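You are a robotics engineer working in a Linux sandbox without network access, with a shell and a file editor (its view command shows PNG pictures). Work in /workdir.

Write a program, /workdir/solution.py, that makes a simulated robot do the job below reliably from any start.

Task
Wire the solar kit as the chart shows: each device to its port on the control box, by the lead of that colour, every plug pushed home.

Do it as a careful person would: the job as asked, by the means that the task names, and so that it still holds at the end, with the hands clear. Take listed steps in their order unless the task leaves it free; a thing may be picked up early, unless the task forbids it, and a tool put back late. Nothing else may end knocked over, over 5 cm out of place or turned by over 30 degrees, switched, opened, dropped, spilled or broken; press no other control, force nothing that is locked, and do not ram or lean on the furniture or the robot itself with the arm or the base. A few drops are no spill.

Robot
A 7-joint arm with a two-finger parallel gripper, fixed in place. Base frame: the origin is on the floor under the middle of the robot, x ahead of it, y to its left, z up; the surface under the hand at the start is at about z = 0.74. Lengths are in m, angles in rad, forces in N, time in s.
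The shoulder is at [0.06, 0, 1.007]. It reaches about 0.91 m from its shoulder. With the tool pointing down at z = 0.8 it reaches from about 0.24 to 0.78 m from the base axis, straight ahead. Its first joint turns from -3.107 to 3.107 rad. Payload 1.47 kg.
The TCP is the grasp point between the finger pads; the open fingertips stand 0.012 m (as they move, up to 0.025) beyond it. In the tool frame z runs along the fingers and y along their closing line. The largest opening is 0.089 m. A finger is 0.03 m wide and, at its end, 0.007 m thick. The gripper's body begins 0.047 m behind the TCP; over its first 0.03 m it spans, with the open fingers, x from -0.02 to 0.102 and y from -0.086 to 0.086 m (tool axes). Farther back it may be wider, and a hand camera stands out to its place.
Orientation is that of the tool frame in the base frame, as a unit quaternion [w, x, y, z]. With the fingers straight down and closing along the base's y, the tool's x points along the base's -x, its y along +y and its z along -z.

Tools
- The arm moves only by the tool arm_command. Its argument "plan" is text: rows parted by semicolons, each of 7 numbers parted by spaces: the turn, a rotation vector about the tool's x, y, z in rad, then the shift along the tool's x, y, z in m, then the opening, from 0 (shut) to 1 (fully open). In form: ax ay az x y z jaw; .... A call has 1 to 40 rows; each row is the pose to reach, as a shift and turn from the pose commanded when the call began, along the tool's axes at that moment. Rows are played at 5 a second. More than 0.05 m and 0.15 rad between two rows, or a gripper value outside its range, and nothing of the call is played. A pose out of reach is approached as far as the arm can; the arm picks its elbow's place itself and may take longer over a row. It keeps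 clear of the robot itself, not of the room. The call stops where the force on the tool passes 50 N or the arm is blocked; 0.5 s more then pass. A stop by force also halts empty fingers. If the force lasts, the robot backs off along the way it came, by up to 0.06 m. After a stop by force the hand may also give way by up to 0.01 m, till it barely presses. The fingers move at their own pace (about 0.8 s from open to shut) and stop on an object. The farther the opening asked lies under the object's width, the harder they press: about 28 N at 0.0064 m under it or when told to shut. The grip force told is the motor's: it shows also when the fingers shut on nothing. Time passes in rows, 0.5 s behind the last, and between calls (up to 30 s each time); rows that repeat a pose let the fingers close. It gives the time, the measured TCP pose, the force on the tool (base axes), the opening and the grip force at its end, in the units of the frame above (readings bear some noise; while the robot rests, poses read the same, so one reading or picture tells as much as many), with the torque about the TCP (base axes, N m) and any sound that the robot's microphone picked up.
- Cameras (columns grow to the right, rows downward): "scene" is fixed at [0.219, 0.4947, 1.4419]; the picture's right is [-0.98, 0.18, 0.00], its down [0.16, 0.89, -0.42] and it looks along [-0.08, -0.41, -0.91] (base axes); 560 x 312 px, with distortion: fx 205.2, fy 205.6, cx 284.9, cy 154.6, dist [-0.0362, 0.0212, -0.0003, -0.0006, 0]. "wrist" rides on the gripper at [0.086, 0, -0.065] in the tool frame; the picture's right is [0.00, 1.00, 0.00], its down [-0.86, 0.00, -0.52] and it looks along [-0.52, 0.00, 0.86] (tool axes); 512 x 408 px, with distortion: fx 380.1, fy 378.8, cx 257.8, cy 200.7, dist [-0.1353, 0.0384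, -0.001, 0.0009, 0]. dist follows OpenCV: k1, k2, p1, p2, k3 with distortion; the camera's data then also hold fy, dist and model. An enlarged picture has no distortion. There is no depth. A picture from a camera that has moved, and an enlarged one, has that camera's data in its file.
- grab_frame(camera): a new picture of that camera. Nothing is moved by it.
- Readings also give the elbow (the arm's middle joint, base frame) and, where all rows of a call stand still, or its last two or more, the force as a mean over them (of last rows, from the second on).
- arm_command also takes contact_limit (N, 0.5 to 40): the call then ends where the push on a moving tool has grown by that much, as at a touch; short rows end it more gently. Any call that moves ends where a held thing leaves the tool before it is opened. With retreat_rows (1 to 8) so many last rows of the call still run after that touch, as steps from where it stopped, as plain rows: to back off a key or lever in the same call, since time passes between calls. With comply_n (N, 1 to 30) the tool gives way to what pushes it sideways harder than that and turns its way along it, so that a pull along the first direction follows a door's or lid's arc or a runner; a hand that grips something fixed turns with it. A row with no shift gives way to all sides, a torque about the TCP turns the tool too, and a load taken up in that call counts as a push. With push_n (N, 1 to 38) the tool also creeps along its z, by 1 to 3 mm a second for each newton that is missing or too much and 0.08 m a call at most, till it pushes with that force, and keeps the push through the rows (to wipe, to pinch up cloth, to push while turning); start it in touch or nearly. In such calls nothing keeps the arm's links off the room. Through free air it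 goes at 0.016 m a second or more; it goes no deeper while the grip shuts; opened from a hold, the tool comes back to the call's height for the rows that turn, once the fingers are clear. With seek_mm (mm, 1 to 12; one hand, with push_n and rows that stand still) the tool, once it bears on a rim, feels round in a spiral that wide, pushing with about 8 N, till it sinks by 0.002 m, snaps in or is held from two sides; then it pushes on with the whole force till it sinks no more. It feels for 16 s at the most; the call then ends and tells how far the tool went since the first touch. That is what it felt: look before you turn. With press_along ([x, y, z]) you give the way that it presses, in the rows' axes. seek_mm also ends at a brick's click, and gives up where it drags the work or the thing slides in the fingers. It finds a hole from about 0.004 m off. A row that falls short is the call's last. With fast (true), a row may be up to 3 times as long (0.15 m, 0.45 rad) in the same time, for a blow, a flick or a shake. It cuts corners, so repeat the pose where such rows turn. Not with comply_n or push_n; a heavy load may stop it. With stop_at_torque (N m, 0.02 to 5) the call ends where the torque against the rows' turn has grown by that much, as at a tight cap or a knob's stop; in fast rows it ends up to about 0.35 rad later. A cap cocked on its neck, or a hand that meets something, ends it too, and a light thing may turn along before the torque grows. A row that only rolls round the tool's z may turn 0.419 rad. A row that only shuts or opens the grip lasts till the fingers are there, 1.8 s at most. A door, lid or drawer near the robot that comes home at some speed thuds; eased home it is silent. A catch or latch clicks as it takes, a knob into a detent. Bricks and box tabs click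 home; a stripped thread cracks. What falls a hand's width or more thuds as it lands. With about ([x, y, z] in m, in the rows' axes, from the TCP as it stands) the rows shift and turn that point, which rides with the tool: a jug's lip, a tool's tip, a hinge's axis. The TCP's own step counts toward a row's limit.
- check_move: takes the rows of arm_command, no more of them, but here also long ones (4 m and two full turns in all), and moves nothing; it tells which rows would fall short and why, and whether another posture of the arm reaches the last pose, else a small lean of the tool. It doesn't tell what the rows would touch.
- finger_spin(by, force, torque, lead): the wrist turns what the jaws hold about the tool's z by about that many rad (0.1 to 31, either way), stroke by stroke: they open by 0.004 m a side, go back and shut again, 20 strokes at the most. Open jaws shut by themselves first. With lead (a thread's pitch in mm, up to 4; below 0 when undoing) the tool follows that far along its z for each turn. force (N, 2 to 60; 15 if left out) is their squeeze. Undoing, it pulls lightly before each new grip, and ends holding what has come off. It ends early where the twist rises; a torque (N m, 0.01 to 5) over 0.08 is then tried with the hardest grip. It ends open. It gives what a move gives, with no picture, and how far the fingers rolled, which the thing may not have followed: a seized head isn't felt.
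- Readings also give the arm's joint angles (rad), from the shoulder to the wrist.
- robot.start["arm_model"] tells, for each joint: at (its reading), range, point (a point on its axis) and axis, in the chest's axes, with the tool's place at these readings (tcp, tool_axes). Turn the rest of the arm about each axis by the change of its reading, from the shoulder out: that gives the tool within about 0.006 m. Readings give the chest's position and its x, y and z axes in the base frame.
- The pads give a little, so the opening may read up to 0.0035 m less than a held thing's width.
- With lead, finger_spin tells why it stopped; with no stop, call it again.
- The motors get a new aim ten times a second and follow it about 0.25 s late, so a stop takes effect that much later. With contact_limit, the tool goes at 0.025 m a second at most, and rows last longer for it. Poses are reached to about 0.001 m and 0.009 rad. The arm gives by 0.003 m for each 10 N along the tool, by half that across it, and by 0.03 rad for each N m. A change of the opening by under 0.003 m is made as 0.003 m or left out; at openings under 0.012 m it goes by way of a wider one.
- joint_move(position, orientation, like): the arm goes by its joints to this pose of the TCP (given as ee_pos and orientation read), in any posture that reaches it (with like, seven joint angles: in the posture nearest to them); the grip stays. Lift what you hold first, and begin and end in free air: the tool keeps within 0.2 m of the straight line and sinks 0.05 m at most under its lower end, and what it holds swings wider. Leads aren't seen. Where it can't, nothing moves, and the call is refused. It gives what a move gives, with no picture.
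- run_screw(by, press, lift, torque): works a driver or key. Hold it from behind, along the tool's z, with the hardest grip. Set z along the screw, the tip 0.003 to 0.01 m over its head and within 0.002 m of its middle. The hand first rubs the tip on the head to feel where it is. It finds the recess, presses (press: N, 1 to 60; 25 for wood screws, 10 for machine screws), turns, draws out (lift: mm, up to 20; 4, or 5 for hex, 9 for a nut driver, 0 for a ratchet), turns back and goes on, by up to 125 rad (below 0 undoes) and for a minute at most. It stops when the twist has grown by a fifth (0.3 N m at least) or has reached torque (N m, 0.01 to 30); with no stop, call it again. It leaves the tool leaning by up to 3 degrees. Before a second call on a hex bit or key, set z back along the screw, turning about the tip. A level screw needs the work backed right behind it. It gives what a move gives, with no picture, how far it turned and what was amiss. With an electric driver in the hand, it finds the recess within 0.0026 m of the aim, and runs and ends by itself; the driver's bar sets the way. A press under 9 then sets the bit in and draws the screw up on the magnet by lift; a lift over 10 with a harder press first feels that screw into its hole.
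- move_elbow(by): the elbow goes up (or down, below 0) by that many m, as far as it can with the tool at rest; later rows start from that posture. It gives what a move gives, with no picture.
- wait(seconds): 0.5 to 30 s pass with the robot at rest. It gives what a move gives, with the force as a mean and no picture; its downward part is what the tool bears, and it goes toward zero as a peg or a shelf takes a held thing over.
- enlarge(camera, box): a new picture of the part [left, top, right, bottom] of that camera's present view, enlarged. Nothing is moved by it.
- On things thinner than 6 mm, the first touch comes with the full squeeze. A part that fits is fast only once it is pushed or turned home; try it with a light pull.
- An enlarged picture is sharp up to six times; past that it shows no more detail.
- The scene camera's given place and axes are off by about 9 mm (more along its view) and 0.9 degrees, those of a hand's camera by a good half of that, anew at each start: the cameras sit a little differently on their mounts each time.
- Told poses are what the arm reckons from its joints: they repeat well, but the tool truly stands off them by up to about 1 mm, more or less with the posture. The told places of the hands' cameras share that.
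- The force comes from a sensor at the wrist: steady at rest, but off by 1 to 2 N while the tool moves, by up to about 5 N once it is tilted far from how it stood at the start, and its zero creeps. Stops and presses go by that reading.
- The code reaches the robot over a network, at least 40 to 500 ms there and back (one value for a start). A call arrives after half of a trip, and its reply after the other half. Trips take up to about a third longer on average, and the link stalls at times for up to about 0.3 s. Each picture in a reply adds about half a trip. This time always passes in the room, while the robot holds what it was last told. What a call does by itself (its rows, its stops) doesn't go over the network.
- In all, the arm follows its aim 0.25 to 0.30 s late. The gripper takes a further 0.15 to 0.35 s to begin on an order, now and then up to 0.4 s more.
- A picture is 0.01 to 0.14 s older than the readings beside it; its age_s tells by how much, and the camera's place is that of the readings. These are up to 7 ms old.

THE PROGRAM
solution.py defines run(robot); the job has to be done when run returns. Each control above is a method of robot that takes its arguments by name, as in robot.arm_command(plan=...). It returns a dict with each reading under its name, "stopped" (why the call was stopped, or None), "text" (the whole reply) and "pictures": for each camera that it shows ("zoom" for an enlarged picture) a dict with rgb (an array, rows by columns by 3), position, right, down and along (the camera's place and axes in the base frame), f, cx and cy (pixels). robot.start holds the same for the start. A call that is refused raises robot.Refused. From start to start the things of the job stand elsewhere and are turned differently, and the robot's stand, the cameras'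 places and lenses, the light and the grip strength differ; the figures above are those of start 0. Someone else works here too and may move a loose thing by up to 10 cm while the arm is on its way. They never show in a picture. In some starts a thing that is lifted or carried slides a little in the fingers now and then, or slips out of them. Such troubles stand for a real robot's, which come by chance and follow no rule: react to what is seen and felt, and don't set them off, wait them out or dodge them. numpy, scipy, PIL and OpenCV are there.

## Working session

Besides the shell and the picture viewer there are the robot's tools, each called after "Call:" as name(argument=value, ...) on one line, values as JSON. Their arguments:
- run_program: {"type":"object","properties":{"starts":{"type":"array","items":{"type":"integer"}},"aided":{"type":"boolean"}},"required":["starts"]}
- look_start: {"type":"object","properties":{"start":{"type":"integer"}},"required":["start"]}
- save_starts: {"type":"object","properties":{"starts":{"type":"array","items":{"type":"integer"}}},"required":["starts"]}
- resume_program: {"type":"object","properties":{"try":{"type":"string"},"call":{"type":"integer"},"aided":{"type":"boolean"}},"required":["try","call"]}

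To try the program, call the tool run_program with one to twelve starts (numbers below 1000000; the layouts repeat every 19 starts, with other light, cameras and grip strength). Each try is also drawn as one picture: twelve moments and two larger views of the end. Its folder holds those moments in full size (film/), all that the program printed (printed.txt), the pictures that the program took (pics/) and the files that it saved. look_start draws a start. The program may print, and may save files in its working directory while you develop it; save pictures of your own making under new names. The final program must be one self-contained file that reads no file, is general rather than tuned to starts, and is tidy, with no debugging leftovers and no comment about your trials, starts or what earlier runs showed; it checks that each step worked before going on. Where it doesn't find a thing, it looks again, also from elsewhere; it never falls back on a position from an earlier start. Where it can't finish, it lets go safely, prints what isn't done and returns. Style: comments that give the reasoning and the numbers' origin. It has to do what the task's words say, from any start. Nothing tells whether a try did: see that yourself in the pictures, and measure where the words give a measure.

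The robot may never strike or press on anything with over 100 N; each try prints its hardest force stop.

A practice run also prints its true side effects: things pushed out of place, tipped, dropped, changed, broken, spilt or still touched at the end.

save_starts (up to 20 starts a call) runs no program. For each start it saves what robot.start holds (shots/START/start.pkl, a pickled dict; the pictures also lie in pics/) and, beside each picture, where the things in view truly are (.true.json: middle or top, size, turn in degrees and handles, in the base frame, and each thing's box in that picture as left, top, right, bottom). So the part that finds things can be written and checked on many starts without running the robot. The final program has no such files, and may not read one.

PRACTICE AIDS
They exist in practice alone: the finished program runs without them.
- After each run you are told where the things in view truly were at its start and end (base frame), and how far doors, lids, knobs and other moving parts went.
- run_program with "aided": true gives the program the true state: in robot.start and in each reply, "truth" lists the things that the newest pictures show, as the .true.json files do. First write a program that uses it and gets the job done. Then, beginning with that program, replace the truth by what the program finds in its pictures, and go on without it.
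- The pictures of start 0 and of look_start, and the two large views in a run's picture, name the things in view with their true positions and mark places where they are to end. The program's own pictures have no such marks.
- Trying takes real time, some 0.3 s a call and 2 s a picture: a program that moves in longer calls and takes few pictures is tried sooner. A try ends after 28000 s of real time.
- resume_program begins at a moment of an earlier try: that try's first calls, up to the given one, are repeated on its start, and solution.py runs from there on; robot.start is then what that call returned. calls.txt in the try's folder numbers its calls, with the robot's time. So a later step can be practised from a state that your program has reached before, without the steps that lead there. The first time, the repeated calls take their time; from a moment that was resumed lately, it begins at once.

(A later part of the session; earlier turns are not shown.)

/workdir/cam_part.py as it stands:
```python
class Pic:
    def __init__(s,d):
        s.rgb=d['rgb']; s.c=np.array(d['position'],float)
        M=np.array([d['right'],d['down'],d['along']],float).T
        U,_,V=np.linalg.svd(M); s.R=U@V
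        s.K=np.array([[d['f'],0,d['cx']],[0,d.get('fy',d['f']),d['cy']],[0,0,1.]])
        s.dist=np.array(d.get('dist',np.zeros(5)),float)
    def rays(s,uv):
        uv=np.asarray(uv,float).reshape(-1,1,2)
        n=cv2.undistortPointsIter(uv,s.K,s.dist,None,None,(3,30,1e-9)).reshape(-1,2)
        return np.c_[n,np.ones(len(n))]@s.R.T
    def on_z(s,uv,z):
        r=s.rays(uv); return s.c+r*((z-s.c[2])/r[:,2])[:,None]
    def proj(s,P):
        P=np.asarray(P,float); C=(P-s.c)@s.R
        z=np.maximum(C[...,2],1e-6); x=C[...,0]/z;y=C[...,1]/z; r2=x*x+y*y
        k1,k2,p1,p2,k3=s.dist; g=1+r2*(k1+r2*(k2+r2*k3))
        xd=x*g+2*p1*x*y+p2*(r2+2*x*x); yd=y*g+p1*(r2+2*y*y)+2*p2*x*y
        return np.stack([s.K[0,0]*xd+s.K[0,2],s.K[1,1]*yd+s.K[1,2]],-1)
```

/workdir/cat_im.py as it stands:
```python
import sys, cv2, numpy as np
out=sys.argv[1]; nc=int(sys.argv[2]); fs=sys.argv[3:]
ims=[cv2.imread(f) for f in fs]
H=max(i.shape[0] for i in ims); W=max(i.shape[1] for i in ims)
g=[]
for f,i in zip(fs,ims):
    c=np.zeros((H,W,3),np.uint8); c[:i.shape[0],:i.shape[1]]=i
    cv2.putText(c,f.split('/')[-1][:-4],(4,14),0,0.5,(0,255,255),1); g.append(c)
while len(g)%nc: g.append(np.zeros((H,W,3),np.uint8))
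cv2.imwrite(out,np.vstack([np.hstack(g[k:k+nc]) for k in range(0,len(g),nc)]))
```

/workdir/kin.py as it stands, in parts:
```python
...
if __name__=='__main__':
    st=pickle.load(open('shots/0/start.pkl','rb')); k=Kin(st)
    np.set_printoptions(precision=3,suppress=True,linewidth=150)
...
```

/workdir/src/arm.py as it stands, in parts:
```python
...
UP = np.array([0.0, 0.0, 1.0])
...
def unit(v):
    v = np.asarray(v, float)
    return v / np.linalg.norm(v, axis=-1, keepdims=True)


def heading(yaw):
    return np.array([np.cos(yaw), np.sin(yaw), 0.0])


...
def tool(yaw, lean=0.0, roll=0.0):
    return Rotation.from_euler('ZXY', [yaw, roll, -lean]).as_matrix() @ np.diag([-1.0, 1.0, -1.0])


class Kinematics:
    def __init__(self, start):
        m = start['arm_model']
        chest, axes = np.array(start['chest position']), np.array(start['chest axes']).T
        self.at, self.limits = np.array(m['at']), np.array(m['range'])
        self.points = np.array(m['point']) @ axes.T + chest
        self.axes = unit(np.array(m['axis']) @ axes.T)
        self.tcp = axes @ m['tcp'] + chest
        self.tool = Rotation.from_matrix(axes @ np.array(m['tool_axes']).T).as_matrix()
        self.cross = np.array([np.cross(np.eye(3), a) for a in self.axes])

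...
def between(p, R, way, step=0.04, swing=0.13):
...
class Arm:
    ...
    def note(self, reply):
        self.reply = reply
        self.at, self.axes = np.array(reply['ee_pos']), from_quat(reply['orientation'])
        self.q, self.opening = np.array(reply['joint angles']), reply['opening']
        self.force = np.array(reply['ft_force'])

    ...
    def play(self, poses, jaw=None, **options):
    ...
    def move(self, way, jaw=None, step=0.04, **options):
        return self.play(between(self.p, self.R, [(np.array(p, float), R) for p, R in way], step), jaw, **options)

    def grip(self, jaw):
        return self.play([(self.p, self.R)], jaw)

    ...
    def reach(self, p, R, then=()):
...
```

View /workdir/v/a.png

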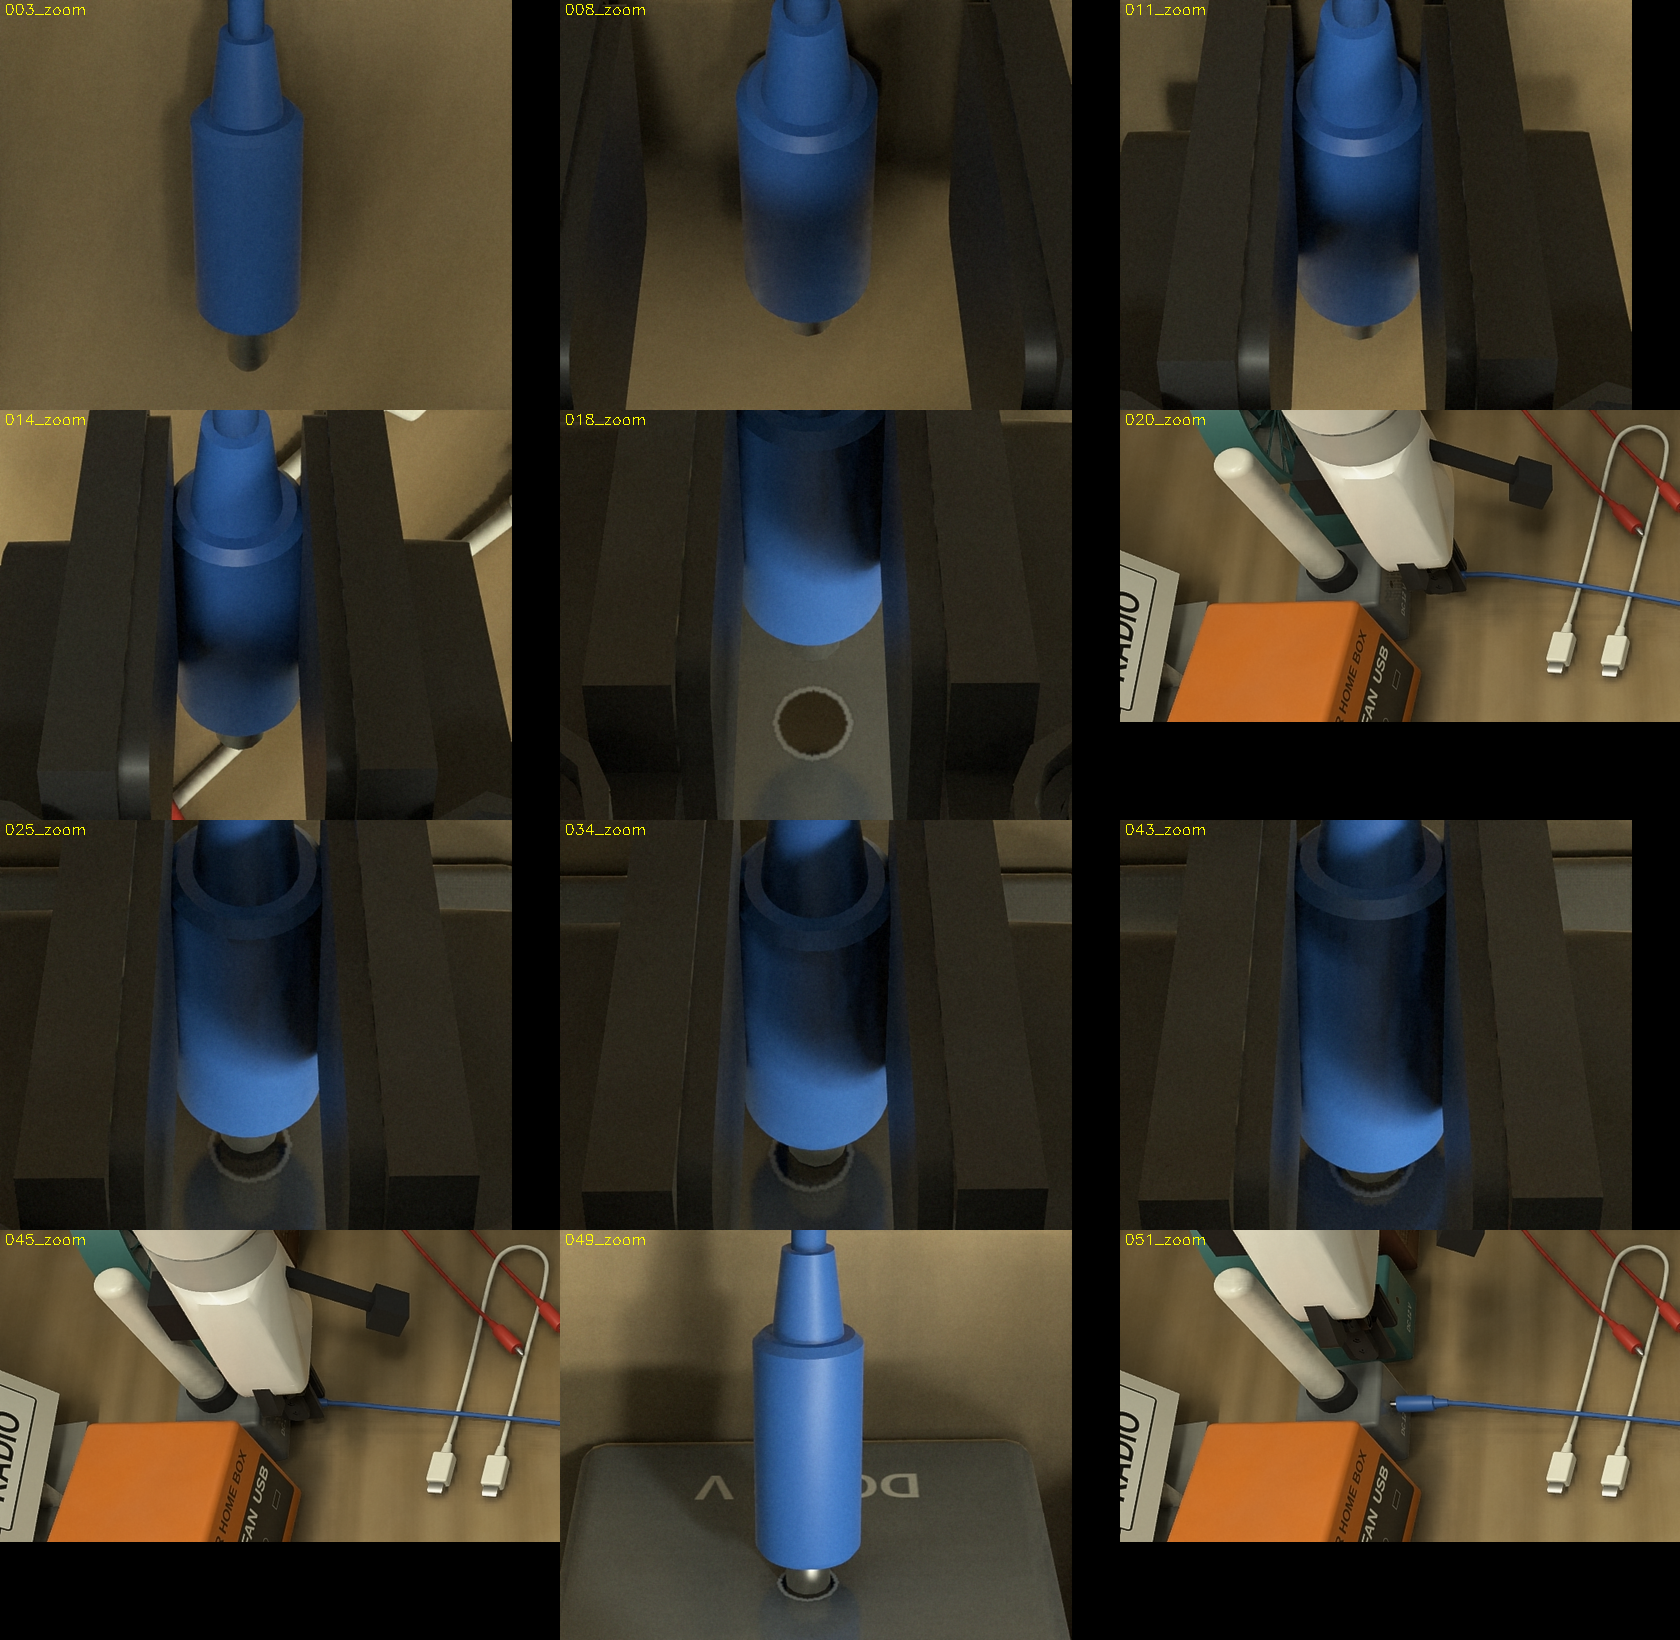

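View /workdir/runs/006_start0/film.png

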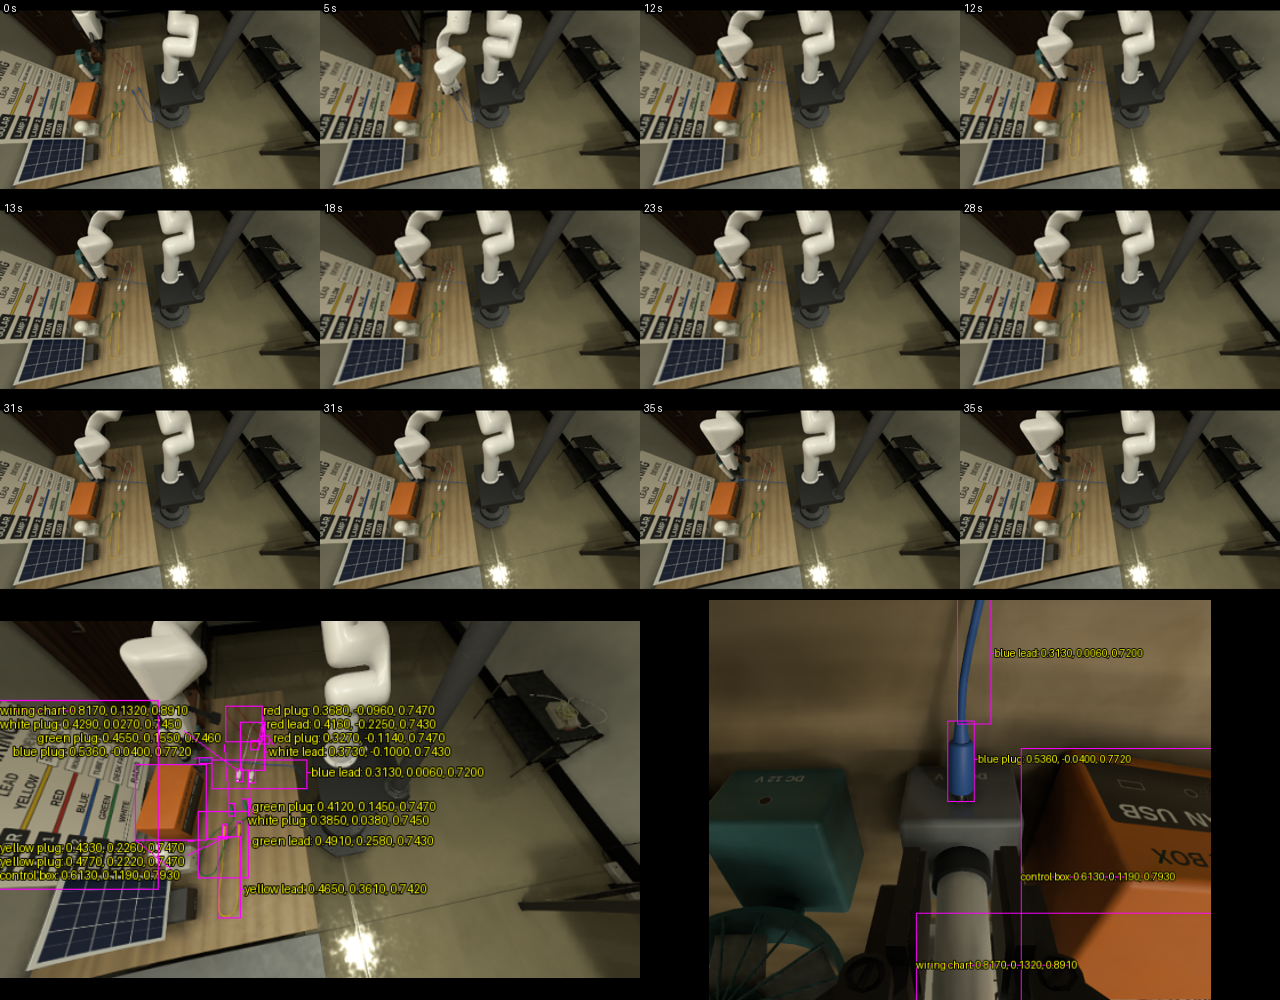

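```bash
cd /workdir; python3 -c "import mujoco" ; python3 -c "import numba"; python3 -c "import torch"; which gcc g++ cc; pip list 2>/dev/null | head -50; cat > ex5.py <<'E'
def run(robot):
    np.set_printoptions(precision=4,suppress=True,linewidth=150)
    a=Arm(robot)
    def look(name):
        z=robot.enlarge(camera='scene',box=[150,85,350,245])
        print(a.at,a.force,[ (t['centre'],t.get('yaw'),t.get('tilt')) for t in z.get('truth',[]) if t['name'].startswith(name)])
    L=0.1
    c=np.array([0.335,0.083,0.7465]); yaw=np.radians(-71); d=heading(yaw)
    g=c-d*0.01; g[2]=0.7675
    R=tool(yaw,L); sock=np.array([0.554,-0.04,0.775]); Ri=tool(0,L)
    pre=sock+np.array([-0.0245-0.0095-0.01,0,0.021])
    a.reach(g+UP*0.08,R,[(g,R),(g+UP*0.1,R),(pre+[-0.03,0,0.05],Ri),(pre,Ri)])
    a.move([(g+UP*0.02,R)],jaw=0.03)
    a.move([(g,R)])
    a.grip(0.0); look('blue')
    for pose in between(g,R,[(g+UP*0.1,R),(pre+[-0.03,0,0.05],Ri),(pre,Ri)],0.034,0.2):
        a.move([pose]); look('blue')
E
cat src/arm.py cam_part.py ex5.py > solution.py
```

```text
Traceback (most recent call last):
  File "<string>", line 1, in <module>
    import numba
ModuleNotFoundError: No module named 'numba'
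Traceback (most recent call last):
  File "<string>", line 1, in <module>
    import torch
ModuleNotFoundError: No module named 'torch'
which: no gcc in (/usr/local/sbin:/usr/local/bin:/usr/sbin:/usr/bin:/sbin:/bin)
which: no g++ in (/usr/local/sbin:/usr/local/bin:/usr/sbin:/usr/bin:/sbin:/bin)
which: no cc in (/usr/local/sbin:/usr/local/bin:/usr/sbin:/usr/bin:/sbin:/bin)
```

Call:
run_program(starts=[0], aided=true)

```text
start 0: the program ran to its end; ended at 20 s after 29 calls; force stops 0; side effects: solar blue lead b is still touched; picture: runs/007_start0/film.png
truly, at the start (base frame, m): yellow lead middle [0.465, 0.361, 0.742]; yellow plug middle [0.433, 0.226, 0.747], turned 176.0 degrees; yellow plug middle [0.477, 0.222, 0.747], turned 176.0 degrees; red lead middle [0.416, -0.225, 0.743]; red plug middle [0.327, -0.114, 0.747], turned 29.0 degrees; red plug middle [0.368, -0.096, 0.747], turned 32.0 degrees; blue lead middle [0.269, 0.205, 0.742]; blue plug middle [0.293, 0.068, 0.746], turned -161.0 degrees; blue plug middle [0.335, 0.083, 0.746], turned -161.0 degrees; green lead middle [0.491, 0.258, 0.743]; green plug middle [0.411, 0.145, 0.746], turned -168.0 degrees; green plug middle [0.455, 0.155, 0.746], turned -168.0 degrees; white lead middle [0.373, -0.1, 0.743]; white plug middle [0.385, 0.038, 0.745], turned -14.0 degrees; white plug middle [0.429, 0.027, 0.745], turned -14.0 degrees; control box middle [0.613, 0.119, 0.793], turned -99.0 degrees
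truly, at the end (base frame, m): yellow lead middle [0.465, 0.361, 0.742]; yellow plug middle [0.433, 0.226, 0.747], turned 176.0 degrees; yellow plug middle [0.477, 0.222, 0.747], turned 176.0 degrees; red lead middle [0.416, -0.225, 0.743]; red plug middle [0.327, -0.114, 0.747], turned 29.0 degrees; red plug middle [0.368, -0.096, 0.747], turned 32.0 degrees; blue lead middle [0.384, 0.058, 0.753]; blue plug middle [0.24, -0.022, 0.746], turned 141.0 degrees; blue plug middle [0.519, -0.04, 0.774], turned -90.0 degrees; green lead middle [0.491, 0.258, 0.743]; green plug middle [0.411, 0.145, 0.747], turned -168.0 degrees; green plug middle [0.455, 0.155, 0.746], turned -168.0 degrees; white lead middle [0.373, -0.1, 0.743]; white plug middle [0.385, 0.038, 0.745], turned -14.0 degrees; white plug middle [0.429, 0.027, 0.745], turned -14.0 degrees; control box middle [0.613, 0.119, 0.793], turned -99.0 degrees
reach [0.332 0.092 0.847] room 0.30 [ 1.13 -0.58 -0.79  2.8  -0.66  0.9  -1.02] [ 1.08 -0.56 -0.74  2.8  -0.62  0.88 -1.05] 2.6
[0.3316 0.092  0.7679] [0.  0.1 0.1] [([0.269, 0.205, 0.742], None, None), ([0.293, 0.068, 0.746], -161.0, 90), ([0.335, 0.083, 0.746], -161.0, 90)]
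[0.332  0.0922 0.8013] [0.4 0.1 0.1] [([0.269, 0.205, 0.75], None, None), ([0.292, 0.068, 0.746], -161.0, 90), ([0.335, 0.083, 0.78], -161.0, 90)]
[0.3312 0.0922 0.8343] [0.5 0.2 0.1] [([0.271, 0.203, 0.761], None, None), ([0.292, 0.068, 0.746], -161.0, 90), ([0.335, 0.083, 0.813], -161.0, 90)]
[0.3319 0.0922 0.8677] [-0.1  0.3 -0.3] [([0.286, 0.204, 0.771], None, None), ([0.292, 0.068, 0.746], -161.0, 90), ([0.335, 0.083, 0.846], -161.0, 90)]
[0.3533 0.0735 0.8642] [ 0.3 -0.1 -0.6] [([0.302, 0.19, 0.771], None, None), ([0.288, 0.06, 0.747], -164.0, 90), ([0.358, 0.065, 0.843], -151.0, 90)]
[0.3737 0.0546 0.8612] [ 0.  -0.2 -0.2] [([0.315, 0.169, 0.77], None, None), ([0.283, 0.039, 0.747], -172.0, 90), ([0.381, 0.047, 0.84], -141.0, 90)]
[0.3954 0.0357 0.8588] [ 0.2 -0.1 -0.2] [([0.328, 0.149, 0.77], None, None), ([0.276, 0.023, 0.747], -179.0, 90), ([0.403, 0.029, 0.837], -131.0, 90)]
[0.4168 0.0167 0.8549] [-0.1  0.1 -0.1] [([0.341, 0.128, 0.768], None, None), ([0.269, 0.009, 0.747], 173.0, 90), ([0.425, 0.012, 0.834], -121.0, 90)]
[ 0.4378 -0.0026  0.8521] [ 0.3  0.  -0.2] [([0.353, 0.106, 0.767], None, None), ([0.26, -0.002, 0.747], 165.0, 90), ([0.447, -0.006, 0.831], -111.0, 90)]
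[ 0.4589 -0.0207  0.8494] [0.3 0.4 0. ] [([0.366, 0.084, 0.767], None, None), ([0.251, -0.012, 0.747], 154.0, 90), ([0.469, -0.022, 0.827], -101.0, 90)]
[ 0.4797 -0.0403  0.8459] [-0.1  0.1  0.1] [([0.376, 0.059, 0.768], None, None), ([0.239, -0.021, 0.747], 142.0, 90), ([0.49, -0.04, 0.825], -90.0, 90)]
[ 0.4955 -0.0401  0.8208] [0.2 0.  0. ] [([0.38, 0.058, 0.76], None, None), ([0.24, -0.022, 0.746], 141.0, 89), ([0.506, -0.04, 0.799], -90.0, 90)]
[ 0.5092 -0.0403  0.7954] [-0.2  0.2 -0.1] [([0.384, 0.058, 0.753], None, None), ([0.24, -0.022, 0.746], 141.0, 90), ([0.52, -0.04, 0.774], -90.0, 90)]
```

```bash
cd /workdir; R=$(ls -d runs/* | tail -1); cat $R/printed.txt ; python3 cat_im.py v/a.png 3 $R/pics/*zoom.png
```

```text
reach [0.332 0.092 0.847] room 0.30 [ 1.13 -0.58 -0.79  2.8  -0.66  0.9  -1.02] [ 1.08 -0.56 -0.74  2.8  -0.62  0.88 -1.05] 2.6
[0.3316 0.092  0.7679] [0.  0.1 0.1] [([0.269, 0.205, 0.742], None, None), ([0.293, 0.068, 0.746], -161.0, 90), ([0.335, 0.083, 0.746], -161.0, 90)]
[0.332  0.0922 0.8013] [0.4 0.1 0.1] [([0.269, 0.205, 0.75], None, None), ([0.292, 0.068, 0.746], -161.0, 90), ([0.335, 0.083, 0.78], -161.0, 90)]
[0.3312 0.0922 0.8343] [0.5 0.2 0.1] [([0.271, 0.203, 0.761], None, None), ([0.292, 0.068, 0.746], -161.0, 90), ([0.335, 0.083, 0.813], -161.0, 90)]
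[0.3319 0.0922 0.8677] [-0.1  0.3 -0.3] [([0.286, 0.204, 0.771], None, None), ([0.292, 0.068, 0.746], -161.0, 90), ([0.335, 0.083, 0.846], -161.0, 90)]
[0.3533 0.0735 0.8642] [ 0.3 -0.1 -0.6] [([0.302, 0.19, 0.771], None, None), ([0.288, 0.06, 0.747], -164.0, 90), ([0.358, 0.065, 0.843], -151.0, 90)]
[0.3737 0.0546 0.8612] [ 0.  -0.2 -0.2] [([0.315, 0.169, 0.77], None, None), ([0.283, 0.039, 0.747], -172.0, 90), ([0.381, 0.047, 0.84], -141.0, 90)]
[0.3954 0.0357 0.8588] [ 0.2 -0.1 -0.2] [([0.328, 0.149, 0.77], None, None), ([0.276, 0.023, 0.747], -179.0, 90), ([0.403, 0.029, 0.837], -131.0, 90)]
[0.4168 0.0167 0.8549] [-0.1  0.1 -0.1] [([0.341, 0.128, 0.768], None, None), ([0.269, 0.009, 0.747], 173.0, 90), ([0.425, 0.012, 0.834], -121.0, 90)]
[ 0.4378 -0.0026  0.8521] [ 0.3  0.  -0.2] [([0.353, 0.106, 0.767], None, None), ([0.26, -0.002, 0.747], 165.0, 90), ([0.447, -0.006, 0.831], -111.0, 90)]
[ 0.4589 -0.0207  0.8494] [0.3 0.4 0. ] [([0.366, 0.084, 0.767], None, None), ([0.251, -0.012, 0.747], 154.0, 90), ([0.469, -0.022, 0.827], -101.0, 90)]
[ 0.4797 -0.0403  0.8459] [-0.1  0.1  0.1] [([0.376, 0.059, 0.768], None, None), ([0.239, -0.021, 0.747], 142.0, 90), ([0.49, -0.04, 0.825], -90.0, 90)]
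[ 0.4955 -0.0401  0.8208] [0.2 0.  0. ] [([0.38, 0.058, 0.76], None, None), ([0.24, -0.022, 0.746], 141.0, 89), ([0.506, -0.04, 0.799], -90.0, 90)]
[ 0.5092 -0.0403  0.7954] [-0.2  0.2 -0.1] [([0.384, 0.058, 0.753], None, None), ([0.24, -0.022, 0.746], 141.0, 90), ([0.52, -0.04, 0.774], -90.0, 90)]
```

View /workdir/v/a.png

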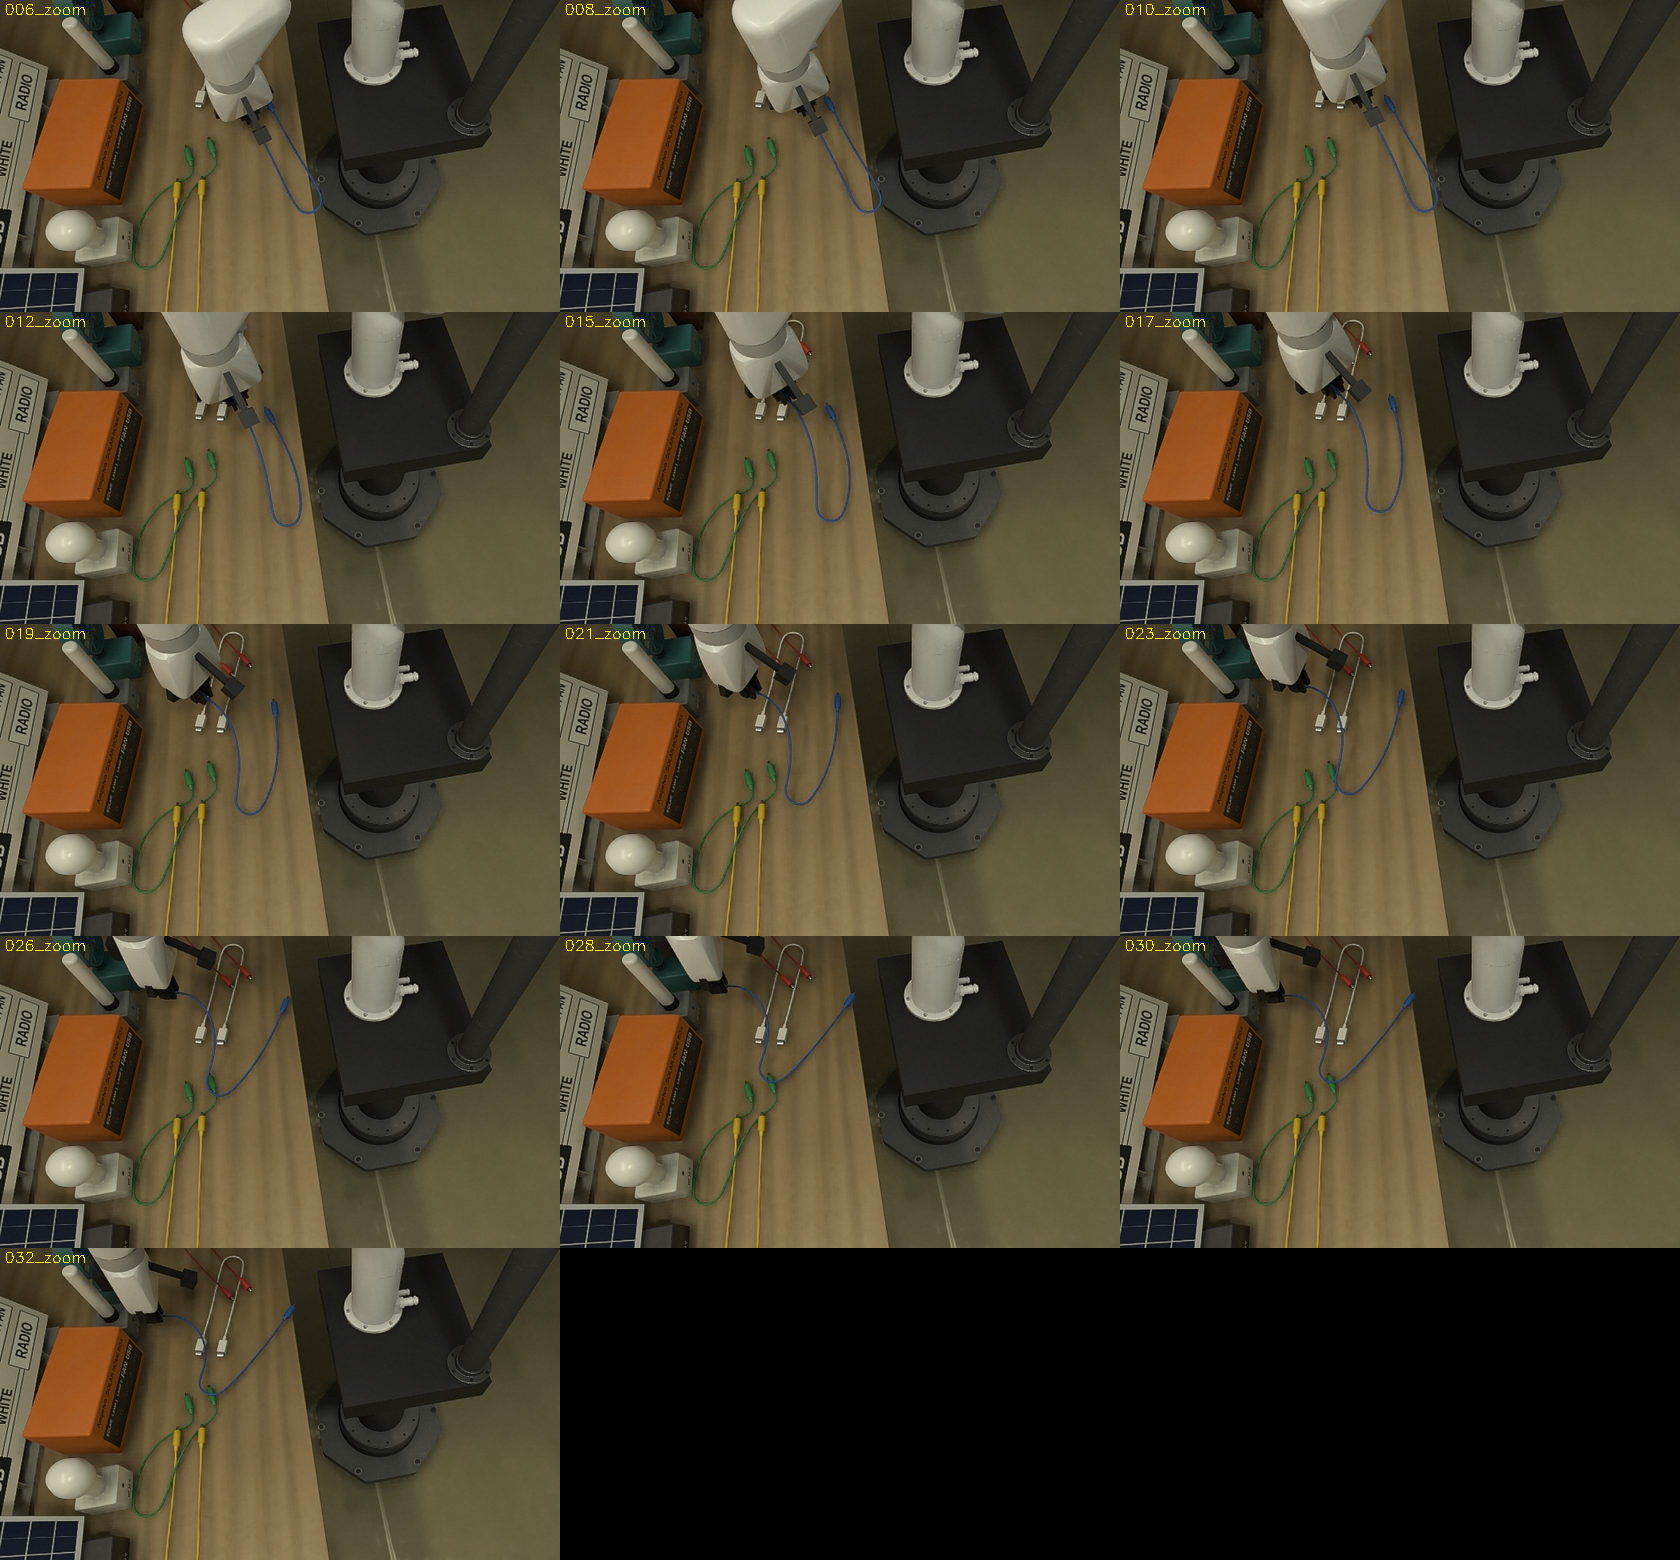

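```bash
cd /workdir; tail -3 runs/007_start0/calls.txt; python3 - <<'E'
import pickle
d=pickle.load(open('shots/0/start.pkl','rb'))
open('model0.py','w').write('MODEL0='+repr(d['arm_model'])+'\n')
E
cat > ex6.py <<'E'
def run(robot):
    np.set_printoptions(precision=4,suppress=True,linewidth=150)
    robot.start.setdefault('arm_model',MODEL0)
    a=Arm(robot)
    def snap(cam,X,half):
        g=robot.grab_frame(camera=cam); u,v=Pic(g['pictures'][cam]).proj(np.array(X))
        z=robot.enlarge(camera=cam,box=[int(u-half),int(v-half*0.8),int(u+half),int(v+half*0.8)])
        print([ (t['centre'],t['yaw'],t['tilt']) for t in z.get('truth',[]) if t['name'] in ('blue plug','control box')])
    L=0.1
    sock=np.array([0.554,-0.04,0.775]); Ri=tool(0,L)
    pre=sock+np.array([-0.0245-0.0095-0.01,0,0.021])
    a.move([(pre+[0.007,0.0012,-0.001],Ri)]); snap('wrist',sock-[0.02,0,0],60)
    a.play([(a.p,a.R)]*3,push_n=25,seek_mm=3,press_along=[float(v) for v in Ri.T@heading(0)])
    print(a.reply['text']); snap('wrist',sock-[0.02,0,0],60)
    a.note(robot.wait(seconds=1)); print(a.at,a.force)
    a.p,a.R=a.at,a.axes
    a.grip(0.022); print(a.at,a.force); a.move([(a.p+[-0.01,0,0.08],Ri)])
    snap('wrist',sock-[0.02,0,0],60); snap('scene',sock,40)
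E
cat src/arm.py cam_part.py model0.py ex6.py > solution.py
```

```text
27 19.2 s enlarge
28 20.1 s arm_command
29 20.2 s enlarge
```

Call:
resume_program(try="007_start0", call=28, aided=true)

```text
start 0: the program ran to its end; ended at 46 s after 13 calls; force stops 0; side effects: none; picture: runs/008_start0/film.png
truly, at the start (base frame, m): yellow lead middle [0.465, 0.361, 0.742]; yellow plug middle [0.433, 0.226, 0.747], turned 176.0 degrees; yellow plug middle [0.477, 0.222, 0.747], turned 176.0 degrees; red lead middle [0.416, -0.225, 0.743]; red plug middle [0.327, -0.114, 0.747], turned 29.0 degrees; red plug middle [0.368, -0.096, 0.747], turned 32.0 degrees; blue lead middle [0.269, 0.205, 0.742]; blue plug middle [0.293, 0.068, 0.746], turned -161.0 degrees; blue plug middle [0.335, 0.083, 0.746], turned -161.0 degrees; green lead middle [0.491, 0.258, 0.743]; green plug middle [0.411, 0.145, 0.746], turned -168.0 degrees; green plug middle [0.455, 0.155, 0.746], turned -168.0 degrees; white lead middle [0.373, -0.1, 0.743]; white plug middle [0.385, 0.038, 0.745], turned -14.0 degrees; white plug middle [0.429, 0.027, 0.745], turned -14.0 degrees; control box middle [0.613, 0.119, 0.793], turned -99.0 degrees
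truly, at the end (base frame, m): yellow lead middle [0.465, 0.361, 0.742]; yellow plug middle [0.433, 0.226, 0.747], turned 176.0 degrees; yellow plug middle [0.477, 0.222, 0.747], turned 176.0 degrees; red lead middle [0.416, -0.225, 0.743]; red plug middle [0.327, -0.114, 0.747], turned 29.0 degrees; red plug middle [0.368, -0.096, 0.747], turned 32.0 degrees; blue lead middle [0.39, 0.077, 0.745]; blue plug middle [0.241, -0.023, 0.747], turned 141.0 degrees; blue plug middle [0.526, -0.046, 0.747], turned -139.0 degrees; green lead middle [0.491, 0.258, 0.743]; green plug middle [0.411, 0.145, 0.747], turned -168.0 degrees; green plug middle [0.455, 0.155, 0.746], turned -168.0 degrees; white lead middle [0.373, -0.1, 0.743]; white plug middle [0.385, 0.038, 0.745], turned -14.0 degrees; white plug middle [0.429, 0.027, 0.745], turned -14.0 degrees; control box middle [0.613, 0.119, 0.793], turned -99.0 degrees
[([0.241, -0.023, 0.747], 141.0, 90), ([0.526, -0.046, 0.747], -139.0, 90), ([0.613, 0.119, 0.793], -99.0, 0)]
STOP None [ 0.012   0.0021 -0.0003]
t: 39.8
ee_pos: [0.529, -0.0367, 0.7947]
orientation: [0.056, -0.005, 0.998, -0.034]
ft_force: [-8.0, 2.2, -1.2]
mean force: [-7.44, -0.16, 0.41]
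ft_torque: [-0.22, -0.62, 0.11]
opening: 0.0131
finger_force: 0.0
joint angles: [1.859, -0.705, -1.888, 2.258, -1.093, 0.827, -2.456]
elbow: [0.165, -0.18, 1.22]
joints allow a turn about the tool's z of: [6.109, -0.698]
the tool went since the first touch: [0.0005, 0.0012, 0.0001]
chest position: [-0.0001, 0.0001, 1.0069]
chest axes: [[1.0, 0.0, 0.0002], [0.0, 1.0, -0.0001], [-0.0002, 0.0001, 1.0]]
[([0.241, -0.023, 0.747], 141.0, 90), ([0.526, -0.046, 0.747], -139.0, 90), ([0.613, 0.119, 0.793], -99.0, 0)]
[ 0.5288 -0.0368  0.7948] [-7.5  2.3 -1.1]
[ 0.5294 -0.0371  0.795 ] [ 0.3 -0.1  0. ]
[([0.241, -0.023, 0.747], 141.0, 90), ([0.526, -0.046, 0.747], -139.0, 90), ([0.613, 0.119, 0.793], -99.0, 0)]
[([0.241, -0.023, 0.747], 141.0, 90), ([0.526, -0.046, 0.747], -139.0, 90), ([0.613, 0.119, 0.793], -99.0, 0)]
```

```bash
cd /workdir; R=$(ls -d runs/* | tail -1); cat $R/printed.txt ; python3 cat_im.py v/a.png 4 $R/pics/*zoom.png
```

```text
[([0.241, -0.023, 0.747], 141.0, 90), ([0.526, -0.046, 0.747], -139.0, 90), ([0.613, 0.119, 0.793], -99.0, 0)]
STOP None [ 0.012   0.0021 -0.0003]
t: 39.8
ee_pos: [0.529, -0.0367, 0.7947]
orientation: [0.056, -0.005, 0.998, -0.034]
ft_force: [-8.0, 2.2, -1.2]
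mean force: [-7.44, -0.16, 0.41]
ft_torque: [-0.22, -0.62, 0.11]
opening: 0.0131
finger_force: 0.0
joint angles: [1.859, -0.705, -1.888, 2.258, -1.093, 0.827, -2.456]
elbow: [0.165, -0.18, 1.22]
joints allow a turn about the tool's z of: [6.109, -0.698]
the tool went since the first touch: [0.0005, 0.0012, 0.0001]
chest position: [-0.0001, 0.0001, 1.0069]
chest axes: [[1.0, 0.0, 0.0002], [0.0, 1.0, -0.0001], [-0.0002, 0.0001, 1.0]]
[([0.241, -0.023, 0.747], 141.0, 90), ([0.526, -0.046, 0.747], -139.0, 90), ([0.613, 0.119, 0.793], -99.0, 0)]
[ 0.5288 -0.0368  0.7948] [-7.5  2.3 -1.1]
[ 0.5294 -0.0371  0.795 ] [ 0.3 -0.1  0. ]
[([0.241, -0.023, 0.747], 141.0, 90), ([0.526, -0.046, 0.747], -139.0, 90), ([0.613, 0.119, 0.793], -99.0, 0)]
[([0.241, -0.023, 0.747], 141.0, 90), ([0.526, -0.046, 0.747], -139.0, 90), ([0.613, 0.119, 0.793], -99.0, 0)]
```

View /workdir/v/a.png

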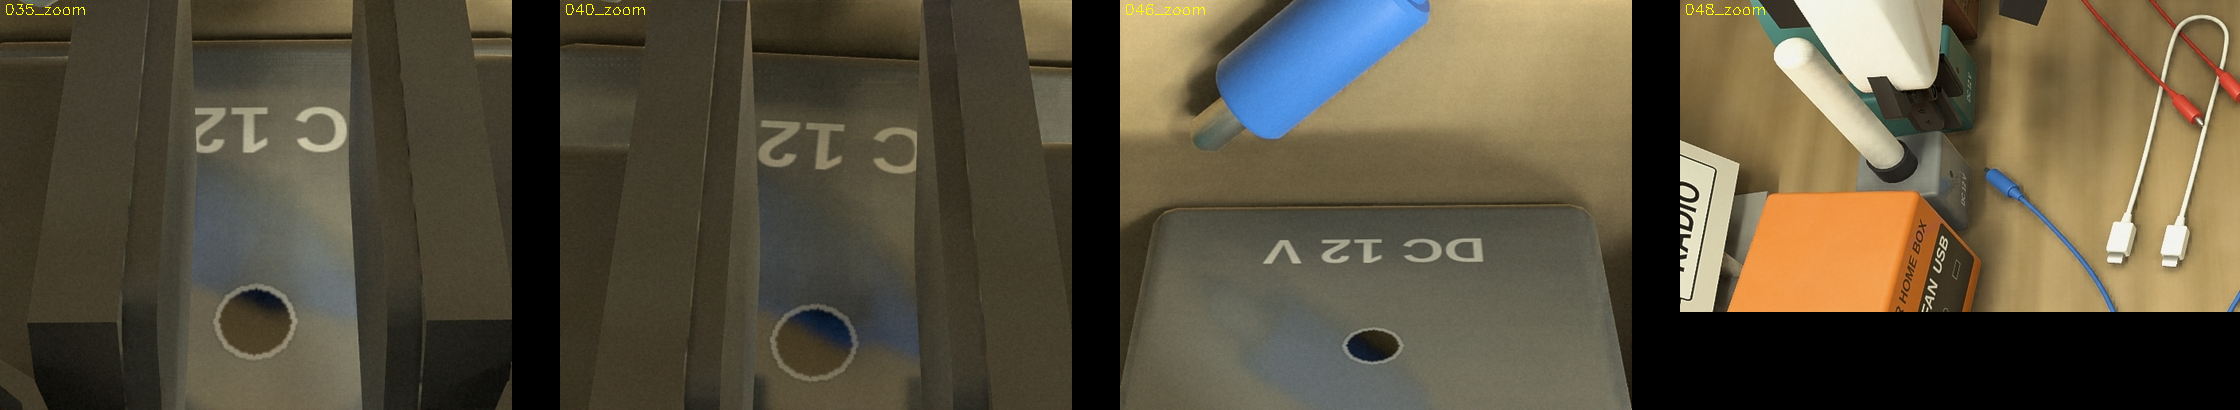

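```bash
cd /workdir; cat > ex7.py <<'E'
def run(robot):
    np.set_printoptions(precision=4,suppress=True,linewidth=150)
    a=Arm(robot); shots=[]
    sc=Pic(robot.start['pictures']['scene'])
    def zoom(cam,box):
        z=robot.enlarge(camera=cam,box=box)
        shots.append(dict(p=a.at,R=a.axes,pic=z['pictures']['zoom']))
    # hand broadside to the scene camera
    p=np.array([0.47,0.15,1.0]); v=unit(p+[0,0,0.08]-sc.c)
    for k,yv in enumerate((v,)):
        z=unit(-UP-yv*(-UP@yv)); 
        for sgn in (1,-1):
            y=yv*sgn; R=np.c_[np.cross(y,z),y,z]
            if a.reach(p,R):
                a.grip(0.013)
                u,w=sc.proj(p-z*0.08); zoom('scene',[int(u-110),int(w-62),int(u+110),int(w+62)]); 
                u,w=sc.proj(p); zoom('scene',[int(u-45),int(w-25),int(u+45),int(w+25)]); break
    a.grip(0.089)
    # along the row
    for pos,yaw,lean in (((0.45,0.0,1.0),0.0,0.3),((0.45,0.3,1.0),0,0.3),((0.55,-0.12,1.08),1.4,0.35),((0.52,0.2,1.05),-1.4,0.35),((0.45,-0.2,1.0),0,0.3),((0.55,0.1,1.08),1.4,0.2)):
        if a.reach(pos,tool(yaw,lean)):
            g=robot.grab_frame(camera='wrist'); shots.append(dict(p=a.at,R=a.axes,pic=g['pictures']['wrist']))
    # plugs from straight above and from the tip
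    for c,yaw in (((0.429,0.027,0.745),np.radians(76)),((0.335,0.083,0.7465),np.radians(-71))):
        for dy,lean in ((0,-0.54),(np.pi/2,0.2),(np.pi,0.3)):
            R=tool(yaw+dy,lean); along=R@np.array([-0.52,0,0.86]); cam=np.array(c)-along*0.2
            if a.reach(cam-R@np.array([0.086,0,-0.065]),R): zoom('wrist',[192,150,320,252])
    pickle.dump(shots,open('shots.pkl','wb'))
E
cat src/arm.py cam_part.py ex7.py > solution.py
```

```text
(no output)
```

Call:
run_program(starts=[0], aided=true)

```text
start 0: the program ran to its end; ended at 42 s after 29 calls; force stops 0; side effects: none; picture: runs/009_start0/film.png
truly, at the start (base frame, m): yellow lead middle [0.465, 0.361, 0.742]; yellow plug middle [0.433, 0.226, 0.747], turned 176.0 degrees; yellow plug middle [0.477, 0.222, 0.747], turned 176.0 degrees; red lead middle [0.416, -0.225, 0.743]; red plug middle [0.327, -0.114, 0.747], turned 29.0 degrees; red plug middle [0.368, -0.096, 0.747], turned 32.0 degrees; blue lead middle [0.269, 0.205, 0.742]; blue plug middle [0.293, 0.068, 0.746], turned -161.0 degrees; blue plug middle [0.335, 0.083, 0.746], turned -161.0 degrees; green lead middle [0.491, 0.258, 0.743]; green plug middle [0.411, 0.145, 0.746], turned -168.0 degrees; green plug middle [0.455, 0.155, 0.746], turned -168.0 degrees; white lead middle [0.373, -0.1, 0.743]; white plug middle [0.385, 0.038, 0.745], turned -14.0 degrees; white plug middle [0.429, 0.027, 0.745], turned -14.0 degrees; control box middle [0.613, 0.119, 0.793], turned -99.0 degrees
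truly, at the end (base frame, m): yellow lead middle [0.465, 0.361, 0.742]; yellow plug middle [0.433, 0.226, 0.747], turned 176.0 degrees; yellow plug middle [0.477, 0.222, 0.747], turned 176.0 degrees; blue lead middle [0.269, 0.205, 0.742]; blue plug middle [0.293, 0.068, 0.746], turned -161.0 degrees; blue plug middle [0.335, 0.083, 0.746], turned -161.0 degrees; green lead middle [0.491, 0.258, 0.743]; green plug middle [0.411, 0.145, 0.746], turned -168.0 degrees; green plug middle [0.455, 0.155, 0.746], turned -168.0 degrees; white lead middle [0.373, -0.1, 0.743]; white plug middle [0.385, 0.038, 0.745], turned -14.0 degrees; white plug middle [0.429, 0.027, 0.745], turned -14.0 degrees; control box middle [0.613, 0.119, 0.793], turned -99.0 degrees
reach [0.47 0.15 1.  ] room 0.40 [ 1.21  0.56 -1.46  1.8   0.94  1.92 -1.  ] [ 1.2   0.49 -1.41  1.81  0.89  1.87 -0.97] 2.7
reach [0.45 0.   1.  ] room 0.40 [ 0.95 -0.76 -0.79  2.48 -0.69  1.03 -2.6 ] [ 0.93 -0.75 -0.78  2.48 -0.68  1.03 -2.61] 9.4
reach [0.45 0.3  1.  ] room 0.40 [ 1.51 -0.14 -0.75  2.13 -0.38  0.93 -2.18] [ 1.44 -0.13 -0.68  2.13 -0.36  0.93 -2.2 ] 11.9
reach [ 0.55 -0.12  1.08] room 0.40 [ 0.71  0.55 -1.52  1.53  0.84  1.79  0.98] [ 0.71  0.51 -1.48  1.53  0.8   1.75  1.  ] 17.3
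reach [0.52 0.2  1.05] room 0.40 [ 2.63 -0.58 -1.67  1.55 -0.83  1.78 -0.79] [ 2.63 -0.58 -1.67  1.55 -0.83  1.78 -0.79] 20.6
reach [ 0.45 -0.2   1.  ] room 0.40 [ 1.36  0.68 -2.13  2.28  0.87  1.17  2.  ] [ 1.33  0.71 -2.11  2.28  0.9   1.2   1.98] 24.7
reach [0.55 0.1  1.08] room 0.40 [ 1.52  0.25 -1.56  1.7   0.45  1.42  1.63] [ 1.52  0.24 -1.56  1.7   0.44  1.42  1.64] 26.3
reach [0.439 0.065 0.846] room 0.31 [ 1.73  0.7  -1.41  2.27  0.25  1.06  1.92] [ 1.73  0.7  -1.42  2.27  0.26  1.06  1.91] 28.0
reach [0.467 0.018 0.846] room 0.40 [ 1.84 -0.53 -1.74  2.23 -0.51  1.08  0.67] [ 1.85 -0.52 -1.75  2.23 -0.51  1.08  0.66] 30.4
reach [0.441 0.074 0.842] room 0.40 [ 2.04 -0.4  -1.67  2.33 -0.72  1.1  -0.48] [ 2.03 -0.39 -1.66  2.34 -0.72  1.1  -0.48] 32.7
reach [0.348 0.046 0.848] room 0.40 [ 1.16 -0.86 -1.38  2.67 -0.42  0.98 -1.64] [ 1.16 -0.85 -1.38  2.67 -0.4   0.97 -1.66] 35.0
reach [0.298 0.07  0.848] room 0.12 [ 1.04 -1.22 -0.98  3.04 -1.09  1.11 -2.47] [ 1.   -1.18 -0.95  3.05 -1.06  1.07 -2.49] 36.9
reach [0.351 0.037 0.843] room 0.30 [ 2.6   0.34 -2.64  2.72  0.56  0.93  0.78] [ 2.47  0.37 -2.5   2.72  0.61  0.96  0.74] 41.5
```

```bash
cd /workdir; R=$(ls -d runs/* | tail -1); cat $R/printed.txt ; python3 cat_im.py v/a.png 3 $(ls $R/pics/*.png | tail -n +3)
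```

```text
reach [0.47 0.15 1.  ] room 0.40 [ 1.21  0.56 -1.46  1.8   0.94  1.92 -1.  ] [ 1.2   0.49 -1.41  1.81  0.89  1.87 -0.97] 2.7
reach [0.45 0.   1.  ] room 0.40 [ 0.95 -0.76 -0.79  2.48 -0.69  1.03 -2.6 ] [ 0.93 -0.75 -0.78  2.48 -0.68  1.03 -2.61] 9.4
reach [0.45 0.3  1.  ] room 0.40 [ 1.51 -0.14 -0.75  2.13 -0.38  0.93 -2.18] [ 1.44 -0.13 -0.68  2.13 -0.36  0.93 -2.2 ] 11.9
reach [ 0.55 -0.12  1.08] room 0.40 [ 0.71  0.55 -1.52  1.53  0.84  1.79  0.98] [ 0.71  0.51 -1.48  1.53  0.8   1.75  1.  ] 17.3
reach [0.52 0.2  1.05] room 0.40 [ 2.63 -0.58 -1.67  1.55 -0.83  1.78 -0.79] [ 2.63 -0.58 -1.67  1.55 -0.83  1.78 -0.79] 20.6
reach [ 0.45 -0.2   1.  ] room 0.40 [ 1.36  0.68 -2.13  2.28  0.87  1.17  2.  ] [ 1.33  0.71 -2.11  2.28  0.9   1.2   1.98] 24.7
reach [0.55 0.1  1.08] room 0.40 [ 1.52  0.25 -1.56  1.7   0.45  1.42  1.63] [ 1.52  0.24 -1.56  1.7   0.44  1.42  1.64] 26.3
reach [0.439 0.065 0.846] room 0.31 [ 1.73  0.7  -1.41  2.27  0.25  1.06  1.92] [ 1.73  0.7  -1.42  2.27  0.26  1.06  1.91] 28.0
reach [0.467 0.018 0.846] room 0.40 [ 1.84 -0.53 -1.74  2.23 -0.51  1.08  0.67] [ 1.85 -0.52 -1.75  2.23 -0.51  1.08  0.66] 30.4
reach [0.441 0.074 0.842] room 0.40 [ 2.04 -0.4  -1.67  2.33 -0.72  1.1  -0.48] [ 2.03 -0.39 -1.66  2.34 -0.72  1.1  -0.48] 32.7
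reach [0.348 0.046 0.848] room 0.40 [ 1.16 -0.86 -1.38  2.67 -0.42  0.98 -1.64] [ 1.16 -0.85 -1.38  2.67 -0.4   0.97 -1.66] 35.0
reach [0.298 0.07  0.848] room 0.12 [ 1.04 -1.22 -0.98  3.04 -1.09  1.11 -2.47] [ 1.   -1.18 -0.95  3.05 -1.06  1.07 -2.49] 36.9
reach [0.351 0.037 0.843] room 0.30 [ 2.6   0.34 -2.64  2.72  0.56  0.93  0.78] [ 2.47  0.37 -2.5   2.72  0.61  0.96  0.74] 41.5
```

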